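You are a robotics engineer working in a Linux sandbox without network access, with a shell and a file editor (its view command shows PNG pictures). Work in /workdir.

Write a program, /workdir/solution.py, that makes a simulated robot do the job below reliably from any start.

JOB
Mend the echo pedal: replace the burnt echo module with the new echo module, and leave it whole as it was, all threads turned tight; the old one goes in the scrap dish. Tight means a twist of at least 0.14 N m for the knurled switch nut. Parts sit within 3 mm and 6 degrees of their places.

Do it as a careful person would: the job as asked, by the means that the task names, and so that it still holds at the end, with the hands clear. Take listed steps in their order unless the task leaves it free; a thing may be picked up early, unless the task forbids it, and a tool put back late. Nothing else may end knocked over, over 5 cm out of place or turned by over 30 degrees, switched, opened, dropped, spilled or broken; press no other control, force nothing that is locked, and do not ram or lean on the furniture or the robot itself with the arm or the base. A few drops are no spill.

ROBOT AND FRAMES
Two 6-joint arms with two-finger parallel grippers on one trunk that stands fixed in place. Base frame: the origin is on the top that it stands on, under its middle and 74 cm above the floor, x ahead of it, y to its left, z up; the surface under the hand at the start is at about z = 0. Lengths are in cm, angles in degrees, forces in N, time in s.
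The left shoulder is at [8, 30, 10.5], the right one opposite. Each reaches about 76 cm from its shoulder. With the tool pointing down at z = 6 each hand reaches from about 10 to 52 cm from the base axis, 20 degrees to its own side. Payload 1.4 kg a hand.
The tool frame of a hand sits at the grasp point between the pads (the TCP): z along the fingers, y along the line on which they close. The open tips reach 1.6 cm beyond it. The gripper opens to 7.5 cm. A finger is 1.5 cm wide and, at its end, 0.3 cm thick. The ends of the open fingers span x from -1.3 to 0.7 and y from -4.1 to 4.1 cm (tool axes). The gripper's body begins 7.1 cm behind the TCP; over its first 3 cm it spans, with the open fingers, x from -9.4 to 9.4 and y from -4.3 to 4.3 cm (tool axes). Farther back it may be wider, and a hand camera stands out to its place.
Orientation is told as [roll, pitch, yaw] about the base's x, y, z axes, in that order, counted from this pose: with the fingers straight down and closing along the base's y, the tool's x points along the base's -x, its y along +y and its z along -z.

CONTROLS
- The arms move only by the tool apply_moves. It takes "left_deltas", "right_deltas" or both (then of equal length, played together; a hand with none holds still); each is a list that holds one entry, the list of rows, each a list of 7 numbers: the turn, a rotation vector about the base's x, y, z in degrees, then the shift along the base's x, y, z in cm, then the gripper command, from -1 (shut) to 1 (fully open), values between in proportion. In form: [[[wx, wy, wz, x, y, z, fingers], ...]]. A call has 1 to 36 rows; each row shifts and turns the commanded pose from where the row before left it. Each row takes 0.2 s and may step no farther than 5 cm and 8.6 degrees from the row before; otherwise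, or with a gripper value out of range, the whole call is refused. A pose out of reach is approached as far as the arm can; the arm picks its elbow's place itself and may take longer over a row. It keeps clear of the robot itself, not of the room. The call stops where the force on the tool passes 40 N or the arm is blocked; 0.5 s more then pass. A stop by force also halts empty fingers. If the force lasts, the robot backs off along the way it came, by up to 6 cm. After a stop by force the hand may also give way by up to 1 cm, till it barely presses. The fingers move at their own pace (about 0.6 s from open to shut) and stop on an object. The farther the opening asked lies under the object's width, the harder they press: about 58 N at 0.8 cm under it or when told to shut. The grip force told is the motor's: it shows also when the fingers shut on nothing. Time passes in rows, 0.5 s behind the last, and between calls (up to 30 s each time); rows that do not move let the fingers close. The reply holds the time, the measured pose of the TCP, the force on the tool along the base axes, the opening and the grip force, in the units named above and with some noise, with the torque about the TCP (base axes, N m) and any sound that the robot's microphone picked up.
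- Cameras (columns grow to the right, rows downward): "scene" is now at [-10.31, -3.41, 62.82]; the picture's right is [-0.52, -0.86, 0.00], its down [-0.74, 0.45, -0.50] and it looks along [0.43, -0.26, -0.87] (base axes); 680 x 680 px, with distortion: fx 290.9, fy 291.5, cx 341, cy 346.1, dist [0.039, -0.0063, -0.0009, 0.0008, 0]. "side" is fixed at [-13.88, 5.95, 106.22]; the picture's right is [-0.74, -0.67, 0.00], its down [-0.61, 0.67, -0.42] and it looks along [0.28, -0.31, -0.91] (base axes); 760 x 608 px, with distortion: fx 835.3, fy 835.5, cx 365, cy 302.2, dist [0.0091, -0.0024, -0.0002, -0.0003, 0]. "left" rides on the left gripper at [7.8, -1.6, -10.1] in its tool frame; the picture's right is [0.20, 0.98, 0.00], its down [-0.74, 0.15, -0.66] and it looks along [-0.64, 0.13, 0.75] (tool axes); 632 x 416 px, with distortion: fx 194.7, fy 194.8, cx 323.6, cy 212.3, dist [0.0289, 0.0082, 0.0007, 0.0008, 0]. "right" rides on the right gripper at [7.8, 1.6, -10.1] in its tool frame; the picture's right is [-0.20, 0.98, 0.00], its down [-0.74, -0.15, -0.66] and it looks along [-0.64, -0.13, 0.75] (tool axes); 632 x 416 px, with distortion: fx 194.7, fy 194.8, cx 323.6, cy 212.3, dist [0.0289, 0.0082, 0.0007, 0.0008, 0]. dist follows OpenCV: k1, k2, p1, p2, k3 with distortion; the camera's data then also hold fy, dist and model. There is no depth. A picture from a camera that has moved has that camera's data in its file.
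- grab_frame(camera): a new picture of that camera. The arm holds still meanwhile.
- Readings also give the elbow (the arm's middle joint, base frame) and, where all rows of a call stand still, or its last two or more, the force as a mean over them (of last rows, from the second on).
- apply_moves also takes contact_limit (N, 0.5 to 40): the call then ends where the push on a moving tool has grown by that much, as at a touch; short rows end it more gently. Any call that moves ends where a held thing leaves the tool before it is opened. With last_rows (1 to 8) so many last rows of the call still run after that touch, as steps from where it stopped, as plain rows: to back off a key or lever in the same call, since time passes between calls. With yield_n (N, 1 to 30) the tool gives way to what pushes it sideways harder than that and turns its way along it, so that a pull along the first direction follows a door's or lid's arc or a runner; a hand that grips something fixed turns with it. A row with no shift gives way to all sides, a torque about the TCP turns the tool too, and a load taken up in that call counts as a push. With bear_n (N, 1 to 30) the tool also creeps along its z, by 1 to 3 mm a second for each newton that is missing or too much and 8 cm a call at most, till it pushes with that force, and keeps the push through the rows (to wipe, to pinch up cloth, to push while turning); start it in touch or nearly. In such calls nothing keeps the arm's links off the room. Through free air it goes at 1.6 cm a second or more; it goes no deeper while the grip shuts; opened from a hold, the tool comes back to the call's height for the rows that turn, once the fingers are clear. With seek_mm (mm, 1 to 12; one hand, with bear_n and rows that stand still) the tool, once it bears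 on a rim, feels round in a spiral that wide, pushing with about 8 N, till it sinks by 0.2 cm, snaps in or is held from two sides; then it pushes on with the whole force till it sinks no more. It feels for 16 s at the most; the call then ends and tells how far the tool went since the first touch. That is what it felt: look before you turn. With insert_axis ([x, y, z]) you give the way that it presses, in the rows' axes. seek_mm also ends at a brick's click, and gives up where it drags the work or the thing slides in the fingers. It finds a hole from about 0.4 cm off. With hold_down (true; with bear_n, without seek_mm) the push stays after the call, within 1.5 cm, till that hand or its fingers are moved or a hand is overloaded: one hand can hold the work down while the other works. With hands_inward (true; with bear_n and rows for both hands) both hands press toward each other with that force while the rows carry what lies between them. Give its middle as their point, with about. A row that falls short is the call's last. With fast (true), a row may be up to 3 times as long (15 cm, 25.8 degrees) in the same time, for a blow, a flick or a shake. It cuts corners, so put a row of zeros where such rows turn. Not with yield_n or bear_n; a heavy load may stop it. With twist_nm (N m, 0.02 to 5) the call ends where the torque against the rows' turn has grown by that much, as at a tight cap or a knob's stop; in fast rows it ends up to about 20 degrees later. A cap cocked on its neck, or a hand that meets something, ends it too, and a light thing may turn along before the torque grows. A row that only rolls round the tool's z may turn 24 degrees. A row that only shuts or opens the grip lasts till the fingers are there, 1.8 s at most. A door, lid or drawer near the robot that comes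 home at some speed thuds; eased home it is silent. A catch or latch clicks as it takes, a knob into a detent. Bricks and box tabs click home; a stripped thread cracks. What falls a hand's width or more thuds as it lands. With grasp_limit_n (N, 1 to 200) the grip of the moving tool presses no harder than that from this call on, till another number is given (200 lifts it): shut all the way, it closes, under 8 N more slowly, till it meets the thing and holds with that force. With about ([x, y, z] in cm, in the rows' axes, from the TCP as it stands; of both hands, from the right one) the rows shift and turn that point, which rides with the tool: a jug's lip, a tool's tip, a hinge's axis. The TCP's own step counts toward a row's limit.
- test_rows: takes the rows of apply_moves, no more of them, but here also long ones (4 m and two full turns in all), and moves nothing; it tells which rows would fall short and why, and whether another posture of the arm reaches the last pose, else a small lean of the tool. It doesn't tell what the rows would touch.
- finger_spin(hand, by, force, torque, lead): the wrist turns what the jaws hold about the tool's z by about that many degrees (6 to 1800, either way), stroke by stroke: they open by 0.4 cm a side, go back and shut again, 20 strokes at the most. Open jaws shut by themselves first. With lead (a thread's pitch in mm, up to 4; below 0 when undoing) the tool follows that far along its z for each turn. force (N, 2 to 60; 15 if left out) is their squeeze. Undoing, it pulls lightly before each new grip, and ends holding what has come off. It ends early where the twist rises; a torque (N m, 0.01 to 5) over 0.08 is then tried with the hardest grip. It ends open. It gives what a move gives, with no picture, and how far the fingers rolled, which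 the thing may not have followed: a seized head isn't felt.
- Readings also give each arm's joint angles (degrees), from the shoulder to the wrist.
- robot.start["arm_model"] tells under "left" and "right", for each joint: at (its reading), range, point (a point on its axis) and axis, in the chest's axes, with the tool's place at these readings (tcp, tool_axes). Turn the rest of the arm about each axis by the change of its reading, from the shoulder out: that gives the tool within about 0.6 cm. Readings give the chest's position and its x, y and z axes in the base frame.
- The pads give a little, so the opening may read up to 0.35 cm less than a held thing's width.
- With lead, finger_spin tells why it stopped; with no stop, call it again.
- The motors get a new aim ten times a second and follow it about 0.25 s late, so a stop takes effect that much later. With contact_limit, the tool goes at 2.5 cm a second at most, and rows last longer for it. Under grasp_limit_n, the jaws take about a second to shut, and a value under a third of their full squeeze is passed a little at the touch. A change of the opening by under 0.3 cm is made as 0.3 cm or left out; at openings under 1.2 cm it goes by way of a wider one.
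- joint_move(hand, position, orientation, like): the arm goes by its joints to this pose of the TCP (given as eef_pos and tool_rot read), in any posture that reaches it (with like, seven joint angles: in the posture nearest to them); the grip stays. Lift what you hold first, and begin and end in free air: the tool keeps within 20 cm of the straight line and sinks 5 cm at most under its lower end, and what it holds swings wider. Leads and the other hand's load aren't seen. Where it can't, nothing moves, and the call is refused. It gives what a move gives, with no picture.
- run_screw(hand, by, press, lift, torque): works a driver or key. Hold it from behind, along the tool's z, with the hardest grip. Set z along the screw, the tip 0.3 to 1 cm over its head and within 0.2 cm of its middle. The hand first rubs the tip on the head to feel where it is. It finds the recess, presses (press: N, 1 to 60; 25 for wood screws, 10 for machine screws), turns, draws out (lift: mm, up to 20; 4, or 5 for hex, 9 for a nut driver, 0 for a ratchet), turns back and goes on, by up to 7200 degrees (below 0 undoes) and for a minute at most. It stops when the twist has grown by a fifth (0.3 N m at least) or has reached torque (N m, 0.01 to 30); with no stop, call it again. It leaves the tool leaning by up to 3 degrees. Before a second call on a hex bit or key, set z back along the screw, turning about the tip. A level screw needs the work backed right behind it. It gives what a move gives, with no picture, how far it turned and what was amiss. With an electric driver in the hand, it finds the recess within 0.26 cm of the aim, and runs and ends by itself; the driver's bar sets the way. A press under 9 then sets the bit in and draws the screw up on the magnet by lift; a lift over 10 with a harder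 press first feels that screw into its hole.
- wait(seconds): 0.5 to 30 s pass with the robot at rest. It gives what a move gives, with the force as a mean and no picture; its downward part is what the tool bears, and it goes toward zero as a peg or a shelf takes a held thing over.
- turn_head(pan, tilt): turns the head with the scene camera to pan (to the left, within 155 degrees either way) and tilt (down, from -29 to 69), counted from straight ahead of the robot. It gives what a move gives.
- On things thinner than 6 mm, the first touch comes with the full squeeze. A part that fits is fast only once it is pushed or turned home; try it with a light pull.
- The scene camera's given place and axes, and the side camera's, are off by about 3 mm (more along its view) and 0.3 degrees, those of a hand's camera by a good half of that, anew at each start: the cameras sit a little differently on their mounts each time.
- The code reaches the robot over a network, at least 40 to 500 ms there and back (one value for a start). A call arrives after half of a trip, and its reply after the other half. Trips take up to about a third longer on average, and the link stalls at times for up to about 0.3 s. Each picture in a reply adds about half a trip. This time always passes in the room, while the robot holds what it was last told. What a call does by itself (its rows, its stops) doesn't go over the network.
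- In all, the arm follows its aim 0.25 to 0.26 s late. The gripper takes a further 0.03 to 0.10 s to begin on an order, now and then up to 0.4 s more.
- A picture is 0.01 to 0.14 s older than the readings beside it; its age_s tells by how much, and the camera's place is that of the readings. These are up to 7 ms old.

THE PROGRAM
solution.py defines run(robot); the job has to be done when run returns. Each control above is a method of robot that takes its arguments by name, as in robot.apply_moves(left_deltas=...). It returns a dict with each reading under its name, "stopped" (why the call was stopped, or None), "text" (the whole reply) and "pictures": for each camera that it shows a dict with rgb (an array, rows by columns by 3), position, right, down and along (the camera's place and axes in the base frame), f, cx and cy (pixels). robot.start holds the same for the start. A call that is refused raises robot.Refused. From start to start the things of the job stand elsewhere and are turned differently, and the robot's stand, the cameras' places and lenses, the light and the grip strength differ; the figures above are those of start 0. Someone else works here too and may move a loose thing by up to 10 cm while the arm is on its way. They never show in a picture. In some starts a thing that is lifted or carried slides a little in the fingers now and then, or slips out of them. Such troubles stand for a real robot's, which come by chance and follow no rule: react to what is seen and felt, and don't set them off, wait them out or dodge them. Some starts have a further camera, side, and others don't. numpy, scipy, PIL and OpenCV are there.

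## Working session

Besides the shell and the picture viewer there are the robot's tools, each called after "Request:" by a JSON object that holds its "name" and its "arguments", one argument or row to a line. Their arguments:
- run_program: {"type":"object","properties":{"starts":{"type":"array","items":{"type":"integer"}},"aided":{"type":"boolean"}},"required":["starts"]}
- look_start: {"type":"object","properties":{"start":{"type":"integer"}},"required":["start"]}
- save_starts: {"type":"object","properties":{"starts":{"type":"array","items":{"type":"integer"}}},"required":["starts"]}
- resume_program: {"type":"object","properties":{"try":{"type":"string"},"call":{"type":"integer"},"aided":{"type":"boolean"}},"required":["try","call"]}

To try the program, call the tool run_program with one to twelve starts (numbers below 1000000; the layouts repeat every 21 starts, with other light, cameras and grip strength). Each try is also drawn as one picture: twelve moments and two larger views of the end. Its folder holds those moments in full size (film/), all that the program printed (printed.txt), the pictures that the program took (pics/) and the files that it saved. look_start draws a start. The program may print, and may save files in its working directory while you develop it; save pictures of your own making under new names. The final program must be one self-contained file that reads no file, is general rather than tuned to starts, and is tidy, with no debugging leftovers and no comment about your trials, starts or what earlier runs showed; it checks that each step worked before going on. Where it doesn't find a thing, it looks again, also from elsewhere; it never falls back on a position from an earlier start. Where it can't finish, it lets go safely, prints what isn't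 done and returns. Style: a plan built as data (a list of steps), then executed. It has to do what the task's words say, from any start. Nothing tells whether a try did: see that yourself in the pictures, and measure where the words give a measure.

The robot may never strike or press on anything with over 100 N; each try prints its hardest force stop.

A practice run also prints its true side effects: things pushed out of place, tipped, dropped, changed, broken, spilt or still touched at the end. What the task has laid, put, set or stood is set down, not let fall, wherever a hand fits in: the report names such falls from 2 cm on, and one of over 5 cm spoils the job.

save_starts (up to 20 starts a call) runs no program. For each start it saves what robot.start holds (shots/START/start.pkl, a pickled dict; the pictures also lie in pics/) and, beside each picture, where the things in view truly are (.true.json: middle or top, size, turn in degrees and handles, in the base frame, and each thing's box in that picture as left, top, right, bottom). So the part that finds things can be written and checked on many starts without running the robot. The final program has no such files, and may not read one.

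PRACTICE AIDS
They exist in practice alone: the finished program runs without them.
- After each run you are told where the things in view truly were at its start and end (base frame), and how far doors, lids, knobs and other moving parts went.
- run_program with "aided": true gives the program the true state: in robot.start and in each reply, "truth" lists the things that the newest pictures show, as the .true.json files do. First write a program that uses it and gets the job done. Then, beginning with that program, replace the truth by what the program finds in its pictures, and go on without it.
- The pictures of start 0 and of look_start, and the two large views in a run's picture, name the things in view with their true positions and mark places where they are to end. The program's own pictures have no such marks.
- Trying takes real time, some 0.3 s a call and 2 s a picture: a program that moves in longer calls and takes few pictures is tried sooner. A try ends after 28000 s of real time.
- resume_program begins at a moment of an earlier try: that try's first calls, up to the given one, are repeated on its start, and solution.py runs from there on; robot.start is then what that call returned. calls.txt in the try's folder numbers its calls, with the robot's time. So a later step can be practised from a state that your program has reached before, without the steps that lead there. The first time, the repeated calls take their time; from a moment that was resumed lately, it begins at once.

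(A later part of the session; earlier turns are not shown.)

```bash
cd /workdir; cat src/h_job.py
```

```text
from g_plan import *

# ---------------------------------------------------------------- the skills

HOVER = 3.5
LOOKOUTS = ((21, 28, 0), (19, 42, 30), (21, 14, -35))
RUB_FORCE, RUB_RADII = 2.5, (0.8, 0.9, 1.1, 0.8, 1.3, 1.0, 0.7, 1.3)
THREAD_PITCH, THREAD_ANGLE = 0.1, 6 * 360
SNUG_TWIST, TIGHT_TWIST = 0.18, 0.25


class Job:
    def __init__(self, robot):
        self.rig = Rig(robot)
        self.bench = Bench(self.rig)
        self.planner = Planner(self.bench)
        self.pedal, self.parts, self.frame_of = self.bench.pedal, self.bench.parts, self.bench.frame_of
        self.fixed_cameras = [name for name in ("scene", "side") if name in robot.start["pictures"]]
        self.unwound = 0.0

    # moving

    def travel(self, hand, goal, opening=None):
        """Brings a hand through free air to a pose; the other one makes room unless it has a duty."""
        if self.rig.other(hand).duty is None:
            self.make_room(self.rig.other(hand))
        self.go(hand, goal, hand.opening if opening is None else opening)

    def go(self, hand, goal, opening, slack=0.6):
        way, lack = self.planner.route(hand, goal, hand.width if hand.part else opening)
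        if lack > slack:
            hand.snags.append(goal)
            raise NoWay(f"no free way for the {hand.side} hand")
        hand.opening, hand.duty = opening, None
        hand.glide(way)

    def rest(self, hand, slack=0.6):
        side = hand.link.outward
        self.go(hand, tool_at([*(hand.link.base[:2] + [13, 15 * side]), 15, 0, 0, 50 * side]), hand.opening, slack)
        hand.duty = "rest"

    def make_room(self, hand):
        """Rests a hand; if the other one hems it in, that one leaves first."""
        try:
            self.rest(hand, 0.15)
        except NoWay:
            with suppress(NoWay):
                self.rest(self.rig.other(hand))
            self.rest(hand)

    def withdraw(self):
        """Rests both hands, the one that is farther on its own side first."""
        for hand in sorted(self.rig.hands, key=lambda hand: -hand.tool[1, 3] * hand.link.outward):
            if hand.duty != "rest":
                self.make_room(hand)

    # looking

    def look(self, hand):
        return Sight(self.rig, hand.side)

    def sights(self):
        """Pictures from ever new places."""
        for name in [hand.side for hand in self.rig.hands if hand.duty is None] + self.fixed_cameras:
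            yield Sight(self.rig, name)
        for x, y, spin in LOOKOUTS:
            for hand in [hand for hand in self.rig.hands if hand.duty != "hold"]:
                try:
                    self.travel(hand, tool_at([x, y * hand.link.outward, 13, 0, 0, spin * hand.link.outward]))
                except Trouble:
                    continue
                yield self.look(hand)
                yield Sight(self.rig, "scene")

    def find(self, *things):
        """Looks round until the places of the things are known."""
        sights = self.sights()
        while missing := [thing for thing in things if self.frame_of(thing) is None]:
            sight = next(sights, None)
            if sight is None:
                raise Trouble(f"the {missing[0].name} is not in sight")
            for thing in missing:
                if not (isinstance(thing, Part) and self.bench.spot_on_seat(sight, thing)):
                    self.bench.spot(sight, thing)

    def check(self, sight, thing):
        """Measures a thing anew and tells how far off it was; if it is not there, the step is given up."""
        before = self.frame_of(thing)
        if not self.bench.see(sight, thing):
            if not thing.hand:
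                self.bench.lose(thing)
            raise Trouble(f"the {thing.name} is not where it was")
        return norm(gap(self.frame_of(thing), before)[:3])

    def survey(self):
        bench = self.bench
        self.rig.call("turn_head", pan=0.0, tilt=69.0)
        sight = Sight(self.rig, "scene")
        bench.spot_leaflet(sight)
        bench.chart(sight)
        for hand in self.rig.hands:
            hand.rise(4.0)
        self.withdraw()
        sight = Sight(self.rig, "scene")
        if bench.leaflet.frame is None:
            bench.spot_leaflet(sight)
        self.find(self.pedal, *bench.dishes)
        self.parts["new module"].heading = self.pedal.heading
        bench.chart(sight)

    def glance(self):
        """Lets the head see where the leaflet and the dishes stand now; someone may have moved them."""
        sight = Sight(self.rig, "scene")
        self.bench.spot_leaflet(sight)
        for dish in self.bench.dishes:
            self.bench.spot(sight, dish)

    def calibrate(self, side):
        """Shows a hand the pedal from several sides, which tells the errors of its joints. Then the head looks
        at the part of the table that this arm hid before."""
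        hand = next(hand for hand in self.rig.hands if hand.side == side)
        self.find(self.pedal)
        seen = 0
        for roll in (0, 55, -55):
            self.travel(hand, self.planner.overlook(hand, self.pedal, roll), 4.5)
            seen += self.bench.see(self.look(hand), self.pedal)
        if not seen:
            self.bench.lose(self.pedal)
            raise Trouble("the pedal is not where it seemed to be")
        sight = Sight(self.rig, "scene")
        for thing in (*self.bench.dishes, self.parts["new module"]):
            self.bench.spot(sight, thing)
        self.bench.chart(sight)

    # pressing with shut fingers

    def press_on(self, hand, spot, force):
        """Presses down on the pedal with shut fingers; spot is their pose in its axes."""
        self.travel(hand, raised(self.frame_of(self.pedal) @ spot, HOVER + 0.5), 0.0)
        for height in (1.8, 0.4):
            if self.check(self.look(hand), self.pedal) > 2.0:
                raise Trouble("the pedal has been moved")
            hand.settle(raised(self.frame_of(self.pedal) @ spot, height), 0.1)
        hand.duty = "hold"
        if not hand.touch_down(0.4):
            raise Trouble("the fingers did not meet the pedal")
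        hand.press(force)
        self.bench.jostle()
        log("holding", hand.side, hand.force, gap(hand.tool, self.frame_of(self.pedal) @ spot))  # dev

    def let_up(self):
        for hand in self.rig.hands:
            if hand.duty == "hold":
                hand.duty = None
                hand.rise(2.5)

    # taking and setting down

    def take(self, part, hand, grasp, span):
        """Brings the fingers round a part, looking on the way, and shuts them."""
        self.travel(hand, raised(self.frame_of(part) @ grasp, HOVER), opening_for(part, span))
        if not part.seated:
            self.bench.attend(part, LOOSE_SPREAD)
        for height in (1.5, 0.0, 0.0):
            if self.check(self.look(hand), self.pedal if part.seated else part) > 2.0:
                raise Trouble(f"the {part.name} has been moved")
            hand.settle(raised(self.frame_of(part) @ grasp, height), 0.06 if height == 0 else 0.12)
        self.shut(hand, part, span)
        self.bench.attach(part, hand, grasp)

    def shut(self, hand, part, span):
        hand.grip(0.0)
        log("shut", part.name, hand.width, span)  # dev
        if abs(hand.width + 0.12 - span) > 0.3:
            hand.grip(opening_for(part, span))
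            raise Trouble(f"the fingers did not get hold of the {part.name}")

    def pick_up(self, part, choice):
        if choice is None:
            self.bench.doubt(part)
            raise Trouble(f"no hand can take the {part.name}")
        on_pedal = self.frame_of(part)[2, 3] > DISH_FLOOR + 0.1
        self.take(part, *choice)
        if on_pedal and not self.lifts_freely(part):
            part.fitted = True
            raise Trouble(f"the {part.name} sits fast")
        part.hand.rise(max(part.clear - 0.8, 0.5) if on_pedal else 2.5)

    def lifts_freely(self, part):
        """Tries with a light pull whether a held part comes away from the pedal; if not, lets go of it there."""
        hand, start = part.hand, part.hand.read[2, 3]
        hand.shift((0, 0, 2.0), 7)
        rise = hand.read[2, 3] - start
        log("lift test", rise)  # dev
        self.bench.jostle()
        if rise > 0.7 and self.bench.stays_down(self.look(hand), part, rise):
            return True
        hand.shift((0, 0, -2.0), 7)
        self.let_go(part, True)
        return False

    def fetch(self, part, goal):
        """Gets a part into a hand that can bring it to goal; the table serves for a change of hands."""
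        for _ in range(2):
            self.find(part)
            through = self.planner.grasp(part, [self.frame_of(part), goal])
            self.pick_up(part, through or self.planner.lifting(part))
            if through:
                return
            self.park(part.name, goal)
        raise Trouble(f"no hand can bring the {part.name} to its place")

    def let_go(self, part, seated=False):
        hand = part.hand
        hand.shift((0, 0, max(hand.read[2, 3] - hand.command[2, 3], 0)), 3)
        self.bench.detach(part, seated)
        hand.grip(opening_for(part, hand.width))
        hand.rise(HOVER)

    def set_down(self, part, frame):
        hand = part.hand
        self.travel(hand, raised(frame @ inv(part.frame), 2.0))
        self.bench.see(self.look(hand), part)
        hand.settle(raised(frame @ inv(part.frame), 0.7), 0.15)
        if not hand.touch_down(0.7):
            raise Trouble(f"nothing bears the {part.name}")
        log("set down", part.name, gap(self.frame_of(part), frame))  # dev
        self.let_go(part)
        self.bench.attend(part, LOOSE_SPREAD)
        if not self.bench.see(self.look(hand), part):
            self.bench.lose(part)

    def park(self, name, next_place=None):
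        """Brings a part that is off its seat to bare table."""
        part = self.parts[name]
        self.let_up()
        self.find(self.pedal, part)
        if not part.hand and not part.seated and part.frame[2, 3] > DISH_FLOOR:
            self.pick_up(part, self.planner.lifting(part))
        if part.hand:
            seat = self.frame_of(self.pedal) @ part.seat
            frame = self.planner.parking(part, seat if next_place is None else next_place)
            if frame is None:
                raise Trouble(f"no room to set the {name} down")
            self.set_down(part, frame)
        self.find(part)
        if part.seated or part.frame[2, 3] > DISH_FLOOR:
            raise Trouble(f"the {name} is not on the table")

    def discard(self, name):
        """Sets a part down in the scrap dish."""
        part, dish = self.parts[name], self.bench.scrap
        self.let_up()
        self.find(dish, part)
        if part.seated:
            raise Trouble(f"the {name} is still on its seat")
        if part.hand and self.planner.in_dish(part, dish) is None:
            self.park(name, dish.frame)
        if not part.hand and not dish.holds(part.frame, 1.3):
            self.fetch(part, raised(dish.frame, DISH_FLOOR))
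        if part.hand:
            self.travel(part.hand, raised(self.place_in(dish, part) @ inv(part.frame), 5.0))
            self.find_anew(dish)
            self.set_down(part, self.place_in(dish, part))
        self.find(part)
        if not dish.holds(part.frame, 1.3):
            raise Trouble(f"the {name} is not in the {dish.name}")

    def place_in(self, dish, part):
        frame = self.planner.in_dish(part, dish)
        if frame is None:
            raise Trouble(f"the {part.hand.side} hand does not reach into the {dish.name}")
        return frame

    def find_anew(self, thing):
        self.bench.lose(thing)
        self.find(thing)

    # taking the pedal apart

    def pull_off(self, name):
        """Pulls a part off its seat while the other hand holds the pedal down."""
        part = self.parts[name]
        self.find(self.pedal, part)
        if not part.seated:
            return
        hand, grasp, span, hold = self.planner.pull(part)
        self.press_on(self.rig.other(hand), hold, HOLD_FORCE)
        self.take(part, hand, grasp, span)
        start, self.rig.heard = hand.read, ""
        self.bench.jostle()
        for step in (2.5, 1.2, 1.2, 1.2, 1.2):
            hand.shift((0, 0, step), int(step / 0.3))
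            rise = hand.read[2, 3] - start[2, 3]
            log("pull", gap(hand.read, hand.command), rise, hand.force, hand.width)  # dev
            popped = "pop" in self.rig.heard
            if rise > part.clear + 0.9 and (popped or self.bench.stays_down(self.look(hand), part, rise)):
                hand.command = hand.read
                return
            if rise > part.clear + 1.6:
                break
        hand.shift(gap(start, hand.command), 14)
        self.let_go(part, True)
        self.confirm_seat(hand, part)
        raise Trouble(f"the {name} does not come off")

    def nut_pose(self, yaw, lift=0.0):
        nut = self.parts["nut"]
        return raised(pose(self.frame_of(nut)[:3, 3]) @ grasp_of(nut, yaw, 0.0)[0], lift)

    def ready_to_screw(self, nut, undo):
        """Holds the pedal and brings the other hand over the nut; gives it and the yaws of its strokes."""
        hand, low, high, hold = self.planner.screwing(nut)
        start, end = (low, high) if undo else (high, low)
        self.press_on(self.rig.other(hand), hold, HOLD_FORCE)
        self.travel(hand, self.nut_pose(start, HOVER), NUT_OPENING)
        self.confirm_seat(hand, nut)
        return hand, start, end

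    def release_nut(self, hand):
        if hand.opening < NUT_OPENING:
            hand.grip(NUT_OPENING)
            hand.ease()
            self.bench.jostle()
            self.bench.see(self.look(hand), self.pedal)

    def regrip_nut(self, hand, yaw):
        """Brings the open fingers to a yaw round the nut and shuts them."""
        nut = self.parts["nut"]
        self.release_nut(hand)
        hand.glide([self.nut_pose(yaw, 0.4)])
        sight = self.look(hand)
        self.check(sight, self.pedal)
        self.bench.gauge(sight, nut)
        truth("seat", nut)  # dev
        hand.settle(self.nut_pose(yaw), 0.1, 3)
        self.shut(hand, nut, nut.spans[0])

    def turn_nut(self, hand, start, end, home=None, **limits):
        """Makes a stroke with the nut in the fingers; tells whether a limit on the twist ended it.
        A pedal that has crept is drawn back on the way, till the nut is at home."""
        shares, before = np.linspace(0, 1, int(abs(end - start) / 7.5) + 2)[1:], hand.read
        back = np.zeros(2) if home is None else gap(home, self.frame_of(self.parts["nut"]))[:2].clip(-0.4, 0.4)
        tools = [flat(*share * back) @ self.nut_pose(start + angle, THREAD_PITCH * angle / 360)
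                 for share, angle in zip(shares, shares * (end - start))]
        stop = hand.follow(hand.aim(np.array(tools)), **limits)
        self.unwound += gap(hand.read, before)[5]
        log("stroke", self.parts["nut"].lift, stop, gap(hand.read, hand.command), hand.force, hand.moment, hand.width, "back", back)  # dev
        if stop == "reach":
            raise NoWay(f"the {hand.side} hand does not get round")
        return stop == "twist"

    def unscrew(self, name):
        nut = self.parts[name]
        self.find(self.pedal, nut)
        if not nut.seated:
            return
        hand, start, end = self.ready_to_screw(nut, True)
        home = self.frame_of(nut)
        for _ in range(int(2 * THREAD_ANGLE / (end - start))):
            self.regrip_nut(hand, start)
            self.turn_nut(hand, start, end, home)
            if self.unwound > THREAD_ANGLE + 60:
                self.bench.attach(nut, hand, grasp_of(nut, yaw_of(inv(self.frame_of(nut)) @ hand.tool) - 180, 0.0)[0])
                if self.lifts_freely(nut):
                    hand.rise(1.5)
                    return
        raise Trouble("the nut does not come off")

    def lift_off(self, name):
        part = self.parts[name]
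        self.find(self.pedal, part)
        if not part.seated:
            return
        choice = self.planner.lifting(part) or self.planner.grasp(part, [self.frame_of(part)])
        if choice is None:
            raise Trouble(f"no hand can take the {name}")
        self.take(part, *choice)
        start = part.hand.tool
        for height in (0.8, 2.0, part.clear + 1.2):
            part.hand.settle(raised(start, height), 0.15, 2)
        self.bench.jostle()

    # putting it together

    def over_seat(self, part, lift):
        """The tool's pose that holds a part over its seat."""
        return raised(self.frame_of(self.pedal) @ part.seat @ inv(part.frame), lift)

    def off_seat(self, part):
        return own_gap(self.frame_of(part), self.frame_of(self.pedal) @ part.seat)

    def observe(self, part, pedal_too):
        """Measures a held part and the pedal under it."""
        sight = self.look(part.hand)
        self.check(sight, part)
        if pedal_too and self.check(sight, self.pedal) > 2.0:
            raise Trouble("the pedal has been moved")
        truth("observe", part)  # dev

    def confirm_seat(self, hand, part):
        """Makes sure that a part stands on its seat, and measures how high; gives the picture that shows it."""
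        for _ in range(2):
            sight = self.look(hand)
            self.check(sight, self.pedal)
            if self.bench.gauge(sight, part):
                truth("seat", part)  # dev
                return sight
        self.bench.lose(part)
        raise Trouble(f"the {part.name} is not on its seat")

    def line_up(self, part):
        """Brings a held part just over its seat. A wide one hides the pedal, so it first waits beside it."""
        hand, above = part.hand, self.over_seat(part, part.clear + 1.3)
        beside = [flat(*self.frame_of(self.pedal)[:2, 1] * side) @ above for side in (-7, 7)]
        self.travel(hand, min(beside, key=lambda t: self.planner.strain(hand, t, hand.width)) if part.wide else above)
        self.observe(part, True)
        if part.wide:
            hand.glide([self.over_seat(part, part.clear + 1.3)], 1.2)
        for lift in (part.clear + 0.6, part.entry + 0.3):
            hand.settle(self.over_seat(part, lift), 0.06, 2)
            self.observe(part, not part.wide)
        hand.settle(self.over_seat(part, part.entry + 0.3), 0.06, 2)

    def rub(self, part, radius):
        """Rubs a held part lightly on what bears it, in a spiral that narrows toward its seat."""
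        hand, share = part.hand, np.arange(1, 37) / 36
        size, angles = np.minimum(9 * share, (1 - share) / 0.89), 28 * share + CHANCE.uniform(0, 2 * np.pi)
        spiral = flat(radius * size * np.cos(angles), radius * size * np.sin(angles), self.off_seat(part)[2],
                      2.5 * part.wide * size * np.sin(1.5 * angles))
        aims = hand.aim(self.frame_of(self.pedal) @ part.seat @ spiral @ inv(part.frame))
        hand.follow(hand.link.lead_for(aims, RUB_FORCE))
        self.bench.jostle()

    def work_in(self, part, depth):
        """Lowers a held part to within depth of its seat, rubbing it over whatever stops it."""
        for radius in RUB_RADII:
            part.hand.touch_down(0.0)
            self.observe(part, not part.wide)
            off = self.off_seat(part)
            log("borne", off, part.hand.force)  # dev
            if norm(off[:2]) > 0.55:
                break
            if off[2] < depth:
                return
            self.rub(part, radius)
        raise Trouble(f"the {part.name} does not go onto its seat")

    def fit(self, name, depth):
        """Sets a part on its seat, no higher than depth, and lets go of it."""
        part = self.parts[name]
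        self.find(self.pedal, part)
        if part.fitted:
            return
        if not part.hand:
            self.fetch(part, raised(self.frame_of(self.pedal) @ part.seat, depth / 2))
        hand, self.rig.heard = part.hand, ""
        self.bench.see(self.look(hand), part)
        self.line_up(part)
        self.work_in(part, depth)
        self.let_go(part, True)
        askew = self.bench.askew(self.confirm_seat(hand, part), part)
        log("askew", askew)  # dev
        part.fitted = part.lift < depth + 0.15 and abs(askew) < 3.3
        if not part.fitted:
            raise Trouble(f"the {name} does not stand right on its seat")
        if part.wide:
            self.bench.reseat(part, True)

    def plug_in(self, name, depth):
        """Fits a part and pushes on its top till it snaps home."""
        part = self.parts[name]
        self.find(self.pedal, part)
        if part.seated and not part.fitted:
            self.pull_off(name)
            self.let_up()
        self.fit(name, depth)
        hand, spot = self.planner.pushing(part)
        for force in PUSH_FORCES:
            self.press_on(hand, spot, force)
            self.let_up()
            self.confirm_seat(hand, part)
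            if self.rig.heard.rfind("snap") > self.rig.heard.rfind("pop"):
                return
        part.fitted = False
        raise Trouble(f"the {name} does not snap home")

    def screw_on(self, name):
        """Runs the nut down its thread and turns it tight."""
        nut, friction = self.parts[name], [0.12]
        hand, start, end = self.ready_to_screw(nut, False)
        home = self.frame_of(nut)
        for _ in range(int(1.7 * THREAD_ANGLE / (start - end))):
            self.regrip_nut(hand, start)
            if not self.turn_nut(hand, start, end, home, twist_nm=SNUG_TWIST):
                friction.append(hand.moment[2])
                continue
            log("holder after stop", self.rig.other(hand).force)  # dev
            self.rig.other(hand).press(HOLD_FORCE)
            self.regrip_nut(hand, start)
            if self.twist_to(hand, start, np.median(friction) + TIGHT_TWIST):
                self.release_nut(hand)
                hand.rise(HOVER)
                self.let_up()
                return
        raise Trouble("the nut does not get tight")

    def twist_to(self, hand, start, twist):
        """Turns the nut on in small steps; tells whether the wrist came to bear a twist."""
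        holder, felt = self.rig.other(hand), []
        held_at = holder.read
        for yaw in np.arange(start, start - 60, -5.0):
            self.turn_nut(hand, yaw, yaw - 5.0)
            log("holder", holder.force, gap(holder.read, held_at))  # dev
            felt.append(hand.moment[2])
            if len(felt) > 2 and np.mean(felt[-3:]) > twist:
                return True
            if norm(gap(holder.read, held_at)[:3]) > 0.8:
                raise Trouble("the pedal turns with the nut")
        return False

    # when a step has gone wrong

    def free(self, hand):
        """Takes a hand clear of what it touches; a part that has caught on its seat stays there."""
        if hand.duty == "rest":
            return
        hand.snags.append(hand.tool)
        hand.ease()
        part, hand.duty = hand.part, None
        if part and hand.width < part.size.min() / 2:
            self.bench.lose(part)
        if not hand.part and hand.opening < hand.width - 0.3:
            hand.grip(min(hand.width + 1.2, 7.5))
        if hand.part and self.pedal.frame is not None and norm(self.off_seat(part)[:3]) < part.entry:
            self.lifts_freely(part)
        hand.rise(float(np.clip(7.5 - hand.beads()[:, 2].min(), 0.5, 6.0)))

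    def put_aside(self, hand):
        if hand.part:
            self.park(hand.part.name)
```

```bash
cd /workdir; cat src/g_plan.py
```

```text
from f_bench import *

# ---------------------------------------------------------------- choosing poses and ways

IMPOSSIBLE = 30.0
HOLD_FORCE, PUSH_FORCES = 23, (27, 32, 36)
PAD, NUT_OPENING = 0.6, 3.5
TIP_CORNERS = np.array([(x, y, TIP) for x in (0.7, -0.46) for y in (0.27, -0.27)])
BODY_ENDS = np.array([(8.0, 0, -10), (-8.0, 0, -8)])
CHANCE = np.random.default_rng(0)


def crowding(margin, scale):
    """A cost that fades as a margin grows, and is forbidding below zero."""
    return np.where(margin > 0, np.exp(-np.maximum(margin, 0) / scale), IMPOSSIBLE - 3 * margin / scale)


def minimise(cost, low, high, count=600, rounds=6):
    """The best of random tries within bounds, drawn ever closer round the good ones; and its cost."""
    low, high = np.array(low, float), np.array(high, float)
    tries = CHANCE.uniform(low, high, (2 * count, len(low)))
    costs = cost(*tries.T)
    for k in range(rounds):
        best = np.argsort(costs)[:max(count // (8 << k), 4)]
        fresh = tries[CHANCE.choice(best, count // 2)]
        fresh = np.clip(fresh + CHANCE.normal(0, 0.1 * 0.65 ** k, fresh.shape) * (high - low), low, high)
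        tries, costs = np.vstack([tries[best], fresh]), np.r_[costs[best], cost(*fresh.T)]
    return tries[np.argmin(costs)], costs.min()


def grasp_of(part, yaw, pitch, along=0.0):
    """The tool's pose in a part's axes, and the width that it shuts on."""
    choice = np.round(np.asarray(yaw) / 360 * len(part.spans)).astype(int) % len(part.spans)
    tool = pose(rotation=turn(stack(0, pitch, 0)) @ DOWN) @ pose((0, 0, PAD - TIP))
    height = part.pinch - carry(tool, TIP_CORNERS)[..., 2].min(-1)
    return flat(along, 0, height, choice * 360 / len(part.spans)) @ tool, part.spans[choice]


def fingertip_on(x, y, z, lean_x, lean_y, spin):
    """The pose at which the shut fingers touch a level surface at a point."""
    tool = tool_at(stack(0, 0, 0, lean_x, lean_y, spin))
    corners = carry(tool, TIP_CORNERS)
    middle = corners.mean(-2)
    return flat(x - middle[..., 0], y - middle[..., 1], z - corners[..., 2].min(-1)) @ tool


def opening_for(part, span):
    return np.minimum(span + (1.7 if part.wide else 0.9), 7.5)


class Planner:
    def __init__(self, bench):
        self.bench, self.rig, self.pedal = bench, bench.rig, bench.pedal

    def strain(self, hand, tools, width, without=()):
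        """A cost for the nearness of joint stops, of things and of snags at each of the poses."""
        room = self.bench.room(hand.link.beads(tools, width), without)
        slim, bulky = room[..., :SLIM_BEADS], room[..., SLIM_BEADS:]
        from_snags = [norm(carry(tools, BODY_ENDS) - carry(snag, BODY_ENDS), -1).mean(-1) for snag in hand.snags]
        return (2 * crowding(hand.link.freedom(hand.aim(tools)) - 4, 6) + 2 * crowding(bulky.min(-1) - 0.5, 0.7)
                + crowding(slim.min(-1), 0.05) + 0.3 * np.exp(-slim.clip(0) / 0.15).sum(-1)
                + sum(3 * np.exp(-(distance / 6) ** 2) for distance in from_snags))

    def best_hand(self, cost, low, high, count=200, rounds=4):
        """The hand and the numbers that suit a cost best; no hand if nothing does."""
        options = [(*minimise(lambda *a: cost(hand, *a), low, high, count, rounds), hand) for hand in self.rig.hands]
        choice, value, hand = min(options, key=lambda option: option[1])
        log("best", hand.side, choice, value)  # dev
        return (hand if value < IMPOSSIBLE else None), choice

    def grasp_strain(self, hand, part, frames, yaw, pitch, along):
        grasp, span = grasp_of(part, yaw, pitch, along)
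        cost = (pitch / 22) ** 2 + (along / 4) ** 2
        for frame in frames:
            cost = cost + self.strain(hand, frame @ grasp, opening_for(part, span), [part])
            cost = cost + crowding(hand.link.freedom(hand.aim(raised(frame @ grasp, 3 + part.clear))) - 4, 4)
        return cost

    def grasp(self, part, frames):
        """The hand, grasp and span that suit a part at all of these frames, or None."""
        limits = np.array([180, 35, max(part.size[0] / 2 - 4.5, 0)])
        hand, choice = self.best_hand(lambda hand, *a: self.grasp_strain(hand, part, frames, *a), -limits, limits)
        return hand and (hand, *grasp_of(part, *choice))

    def lifting(self, part):
        """The same for taking a part from where it is to some vacant place."""
        frame, reach = self.bench.frame_of(part), max(part.size[0] / 2 - 4.5, 0)
        places, costs = self.vacancies(part, frame)

        def cost(hand, rank, *grasp):
            return self.grasp_strain(hand, part, [frame, places[rank.astype(int)]], *grasp) + costs[rank.astype(int)]

        hand, choice = self.best_hand(cost, (0, -180, -35, -reach), (len(costs) - 1, 180, 35, reach), 800)
        return hand and (hand, *grasp_of(part, *choice[1:]))

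    def hold_strain(self, holder, tools, width, x, y, lean_x, lean_y, spin):
        """The same cost for a hand that holds the pedal down while the other passes through tools."""
        top = COVER_Z if self.bench.parts["cover"].seated else BOARD_Z
        hold = self.bench.frame_of(self.pedal) @ fingertip_on(x, y, top, lean_x, lean_y, spin)
        worker = self.rig.other(holder)
        aim = holder.aim(hold)
        leads = [holder.link.lead_for(aim, share * HOLD_FORCE) for share in (1.0, 0.65, 0.3)]
        body = holder.link.hull(hold, 0.0)[:, 6:]
        commands = np.concatenate([holder.link.hull(tool, 0.0)[:, 6:] for tool in (aim, leads[0])], 1)
        apart = np.min([np.minimum(bead_gap(body, worker.link.hull(tool, width)) - 0.8,
                                   bead_gap(commands, worker.link.hull(worker.aim(tool), width)))
                        for tool in tools], 0)
        freedom = np.min([holder.link.freedom(tool) for tool in [holder.aim(raised(hold, 4)), *leads]], 0)
        return (self.strain(holder, raised(hold, 0.45), 0.3) + 5 * crowding(apart, 0.9) + 2 * crowding(freedom - 4, 5)
                + (np.hypot(lean_x, lean_y) / 35) ** 4 + (y / 2) ** 4), hold

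    def pair(self, cost, low, high):
        """The worker and the numbers that suit a cost of both hands best."""
        low, high = [*low, -7.1, -1.9, -45, -45, -180], [*high, 7.1, 1.9, 45, 45, 180]
        for count in (600, 2000):
            hand, choice = self.best_hand(lambda *a: cost(*a)[0], low, high, count, 8)
            if hand:
                return hand, choice[:-5], inv(self.bench.frame_of(self.pedal)) @ cost(hand, *choice[:, None])[1][0]
        raise Trouble("no way to bring both hands to the pedal")

    def pull(self, part):
        """The worker, its grasp and span, and the other hand's pose on the pedal, for pulling a part off."""
        frame, at = self.bench.frame_of(part), part.seat[0, 3]

        def cost(hand, yaw, pitch, x, y, *lean):
            grasp, span = grasp_of(part, yaw, pitch)
            tools = [raised(frame @ grasp, height) for height in (0, 4)]
            strain, hold = self.hold_strain(self.rig.other(hand), tools, opening_for(part, span), x, y, *lean)
            lever = np.max([(8 - at) / (8 - x), (8 + at) / (8 + x), 2.8 / (2.8 - np.abs(y))], 0)
            return strain + self.grasp_strain(hand, part, [frame], yaw, pitch, 0.0) + 1.2 * lever ** 2, hold

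        hand, choice, hold = self.pair(cost, (-180, -35), (180, 35))
        return hand, *grasp_of(part, *choice), hold

    def screwing(self, nut):
        """The worker, the least and most yaw of its strokes, and the other hand's pose on the pedal."""
        frame = pose((self.bench.frame_of(self.pedal) @ nut.seat)[:3, 3])

        def cost(hand, middle, sweep, *holding):
            yaws = np.linspace(middle - sweep / 2, middle + sweep / 2, 9)
            tools = [frame @ grasp_of(nut, yaw, 0.0)[0] for yaw in yaws]
            lifted = [raised(tool, 3.5) for tool in tools[::2]]
            strain, hold = self.hold_strain(self.rig.other(hand), tools[::2] + lifted, NUT_OPENING, *holding)
            rolls = [hand.link.posture(tool)["q"][:, 5] for tool in (tools[0], tools[-1])]
            strain += 1.5 * np.max([self.strain(hand, raised(tool, 0.3), NUT_OPENING, [nut]) for tool in tools], 0)
            return strain + IMPOSSIBLE * (np.abs(np.abs(rolls[1] - rolls[0]) - sweep) > 30) + 500 / sweep, hold

        hand, (middle, sweep), hold = self.pair(cost, (-180, 60), (180, 160))
        return hand, middle - sweep / 2, middle + sweep / 2, hold

    def pushing(self, part):
        """The hand, and its pose in the pedal's axes, for pushing on the top of a seated part."""
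        def push(*lean):
            return fingertip_on(part.seat[0, 3], 0, part.seat[2, 3] + part.size[2], *lean)

        def cost(hand, *lean):
            tools = self.bench.frame_of(self.pedal) @ push(*lean)
            aims = hand.aim(raised(tools, 4)), hand.link.lead_for(hand.aim(tools), PUSH_FORCES[1])
            return (self.strain(hand, raised(tools, 0.1), 0.3, [part]) + (np.hypot(*lean[:2]) / 12) ** 2
                    + sum(crowding(hand.link.freedom(aim) - 4, 4) for aim in aims))

        hand, lean = self.best_hand(cost, (-35, -35, -180), (35, 35, 180))
        if hand is None:
            raise Trouble(f"no hand can push on the {part.name}")
        return hand, push(*lean)

    def viewpoint(self, hand, thing, width, liking):
        """A pose from which a hand's camera sees a thing from near by. liking: a further cost of the tool's
        poses and the camera's places in the thing's axes."""
        frame = self.bench.frame_of(thing)
        corners = carry(frame, stack(*np.meshgrid([-3, -1, 1, 3], [-3, 3], [1, 9])).reshape(-1, 3) * thing.size / 6)
        fingers = [(solid, inv(hand.mount), 0.3) for solid in gripper(width)]

        def cost(*numbers):
            tools = flat(*frame[:2, 3]) @ tool_at(stack(*numbers))
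            points = carry(inv(tools @ hand.mount), corners)
            seen = unhidden(points.reshape(-1, 3), fingers).reshape(points.shape[:2])
            seen &= np.all(np.abs(points[..., :2]) < points[..., 2:] * [1.35, 0.9], -1)
            return (8 * (1 - seen.mean(1)) + norm(points, -1).mean(1) / 4 + self.strain(hand, raised(tools, -1), width)
                    + liking(tools, (inv(frame) @ tools @ hand.mount)[:, :3, 3]))

        choice, value = minimise(cost, (-22, -22, 4, -40, -40, -180), (22, 22, 14, 40, 40, 180), 500, 8)
        log("viewpoint", hand.side, choice, value)  # dev
        if value > IMPOSSIBLE:
            raise Trouble(f"the {hand.side} hand cannot get a view of the {thing.name}")
        return flat(*frame[:2, 3]) @ tool_at(choice)

    def overlook(self, hand, thing, roll):
        """A view from well above, with the wrist near a roll."""
        def liking(tools, eyes):
            room = self.bench.room(hand.link.beads(tools, 4.5)).min(-1)
            turned = stack(hand.link.posture(tools)["q"][:, 5] - roll, tilt_of(tools @ pose(rotation=DOWN))) / 20
            aside = norm(tools[:, :2, 3] - self.bench.frame_of(thing)[:2, 3], 1)
            return dot(turned, turned) + aside / 5 + crowding(room - 3.0, 0.3)

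        return self.viewpoint(hand, thing, 4.5, liking)

    def free_room(self, part):
        """For each cell, the distance to the nearest place that is not known to be bare table."""
        points = stack(*np.moveaxis(GRID[::2, ::2], -1, 0), 0.5, 0)
        taken = self.bench.room(points, [part]) < 0.25
        wood = cv2.morphologyEx(self.bench.wood.astype(np.uint8), cv2.MORPH_CLOSE, np.ones((5, 5), np.uint8))
        return distances(taken.repeat(2, 0).repeat(2, 1) | (wood == 0))

    def vacancies(self, part, next_place):
        """Frames for a part on bare table near where it goes next, the best ones first, and their costs."""
        x, y, yaw = CHANCE.uniform((7, -55, -180), (38, 55, 180), (40000, 3)).T
        frames = flat(x, y, 0, yaw)
        room = self.free_room(part)[cells(carry(frames, part.beads[::2, :3]))].min(-1) - (1.4 if part.wide else 2.1)
        costs = (3 * crowding(room, 0.8) + norm(frames[:, :2, 3] - next_place[:2, 3], 1) / 8
                 + (wrap(yaw - yaw_of(next_place), part.period or 1) / 90) ** 2)
        best = np.argsort(costs)[:np.clip(np.sum(room > 0), 1, 2500)]
        return frames[best], costs[best]

    def place(self, part, frames, costs):
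        """The one of some frames with their costs at which a held part is best set down, or None."""
        hand, tools = part.hand, frames @ inv(part.frame)
        costs = (costs + self.strain(hand, raised(tools, 0.1), opening_for(part, hand.width))
                 + crowding(hand.link.freedom(hand.aim(raised(tools, 4))) - 4, 4))
        log("place", part.name, frames[np.argmin(costs), :2, 3], yaw_of(frames[np.argmin(costs)]), costs.min(), np.sum(costs < IMPOSSIBLE))  # dev
        return frames[np.argmin(costs)] if costs.min() < IMPOSSIBLE else None

    def parking(self, part, next_place):
        return self.place(part, *self.vacancies(part, next_place))

    def in_dish(self, part, dish):
        x, y, yaw = CHANCE.uniform(-1, 1, (3, 2000)) * [[2.2], [1.2], [180]]
        return self.place(part, dish.frame @ flat(x, y, DISH_FLOOR, yaw), (x / 2) ** 2 + (y / 1.5) ** 2)

    def route(self, hand, goal, width):
        """Corners of a way through free air to a goal, and by how much it lacks the wanted margins."""
        start, end, other = hand.link.coordinates(hand.tool), hand.link.coordinates(goal), self.rig.other(hand)
        arm, hull = other.beads()[10:], other.link.hull(other.sent, other.width)[10:]
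        scale = np.array([1, 1, 1, 0.15, 0.15, 0.12])
        steps = int(np.clip(norm((end - start) * scale) / 2.5, 5, 22))

        def corners(height, x, y, share):
            first, last = (stack(*point[:2], np.maximum(point[2], height), *point[3:]) for point in (start, end))
            middle = (first + last) / 2 + stack(x, y, 0, *np.outer(end[3:] - start[3:], share))
            return np.stack(np.broadcast_arrays(start, first, middle, last, end), 1)

        def margins(points):
            tools = tool_at(points)
            beads, aims = hand.beads(tools, width), hand.aim(tools)
            apart = np.minimum(bead_gap(beads[..., 10:, :], arm), bead_gap(hand.link.hull(aims, width), hull))
            return stack(self.bench.room(beads).min(-1), apart / 2, hand.link.freedom(aims) / 4)

        at_ends = margins(np.array([start, end]))

        def cost(*numbers):
            way = corners(*numbers)
            points = np.concatenate([np.linspace(way[:, k], way[:, k + 1], count + 1, axis=1)[:, 1:]
                                     for k, count in enumerate((2, steps, steps, 2))], 1)
            wanted = np.minimum(*(margin + 0.15 * norm((points - point) * scale, -1)[..., None] - 0.15
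                                  for margin, point in zip(at_ends, (start, end))))
            had = margins(points)
            lack, pinch = ((np.minimum(wanted, most) - had).max((1, 2)).clip(0) for most in (1.3, (1.3, 1.9, 3.0)))
            length = norm(np.diff(way, axis=1) * scale, -1).sum(1)
            return 36 * lack + 4 * pinch + length / 30 + way[:, 2, 2] * (0.3 if hand.part else 0.02), lack, pinch

        heights = np.arange(min(start[2], end[2]), 18.5, 1.0)
        numbers = stack(heights, 0, 0, 0)
        costs, lack, pinch = cost(*numbers.T)
        choice = numbers[np.argmin(costs)]
        if (lack + pinch / 4)[np.argmin(costs)] > 0.1:
            detour, value = minimise(lambda *a: cost(*a)[0], (heights[0], -18, -18, -0.5), (18, 18, 18, 0.5), 60, 4)
            choice = detour if value < costs.min() else choice
        log("route", hand.side, choice, np.ravel(cost(*choice[:, None])[1:]))  # dev
        return tool_at(corners(*choice[:, None])[0, 1:]), cost(*choice[:, None])[1][0]
```

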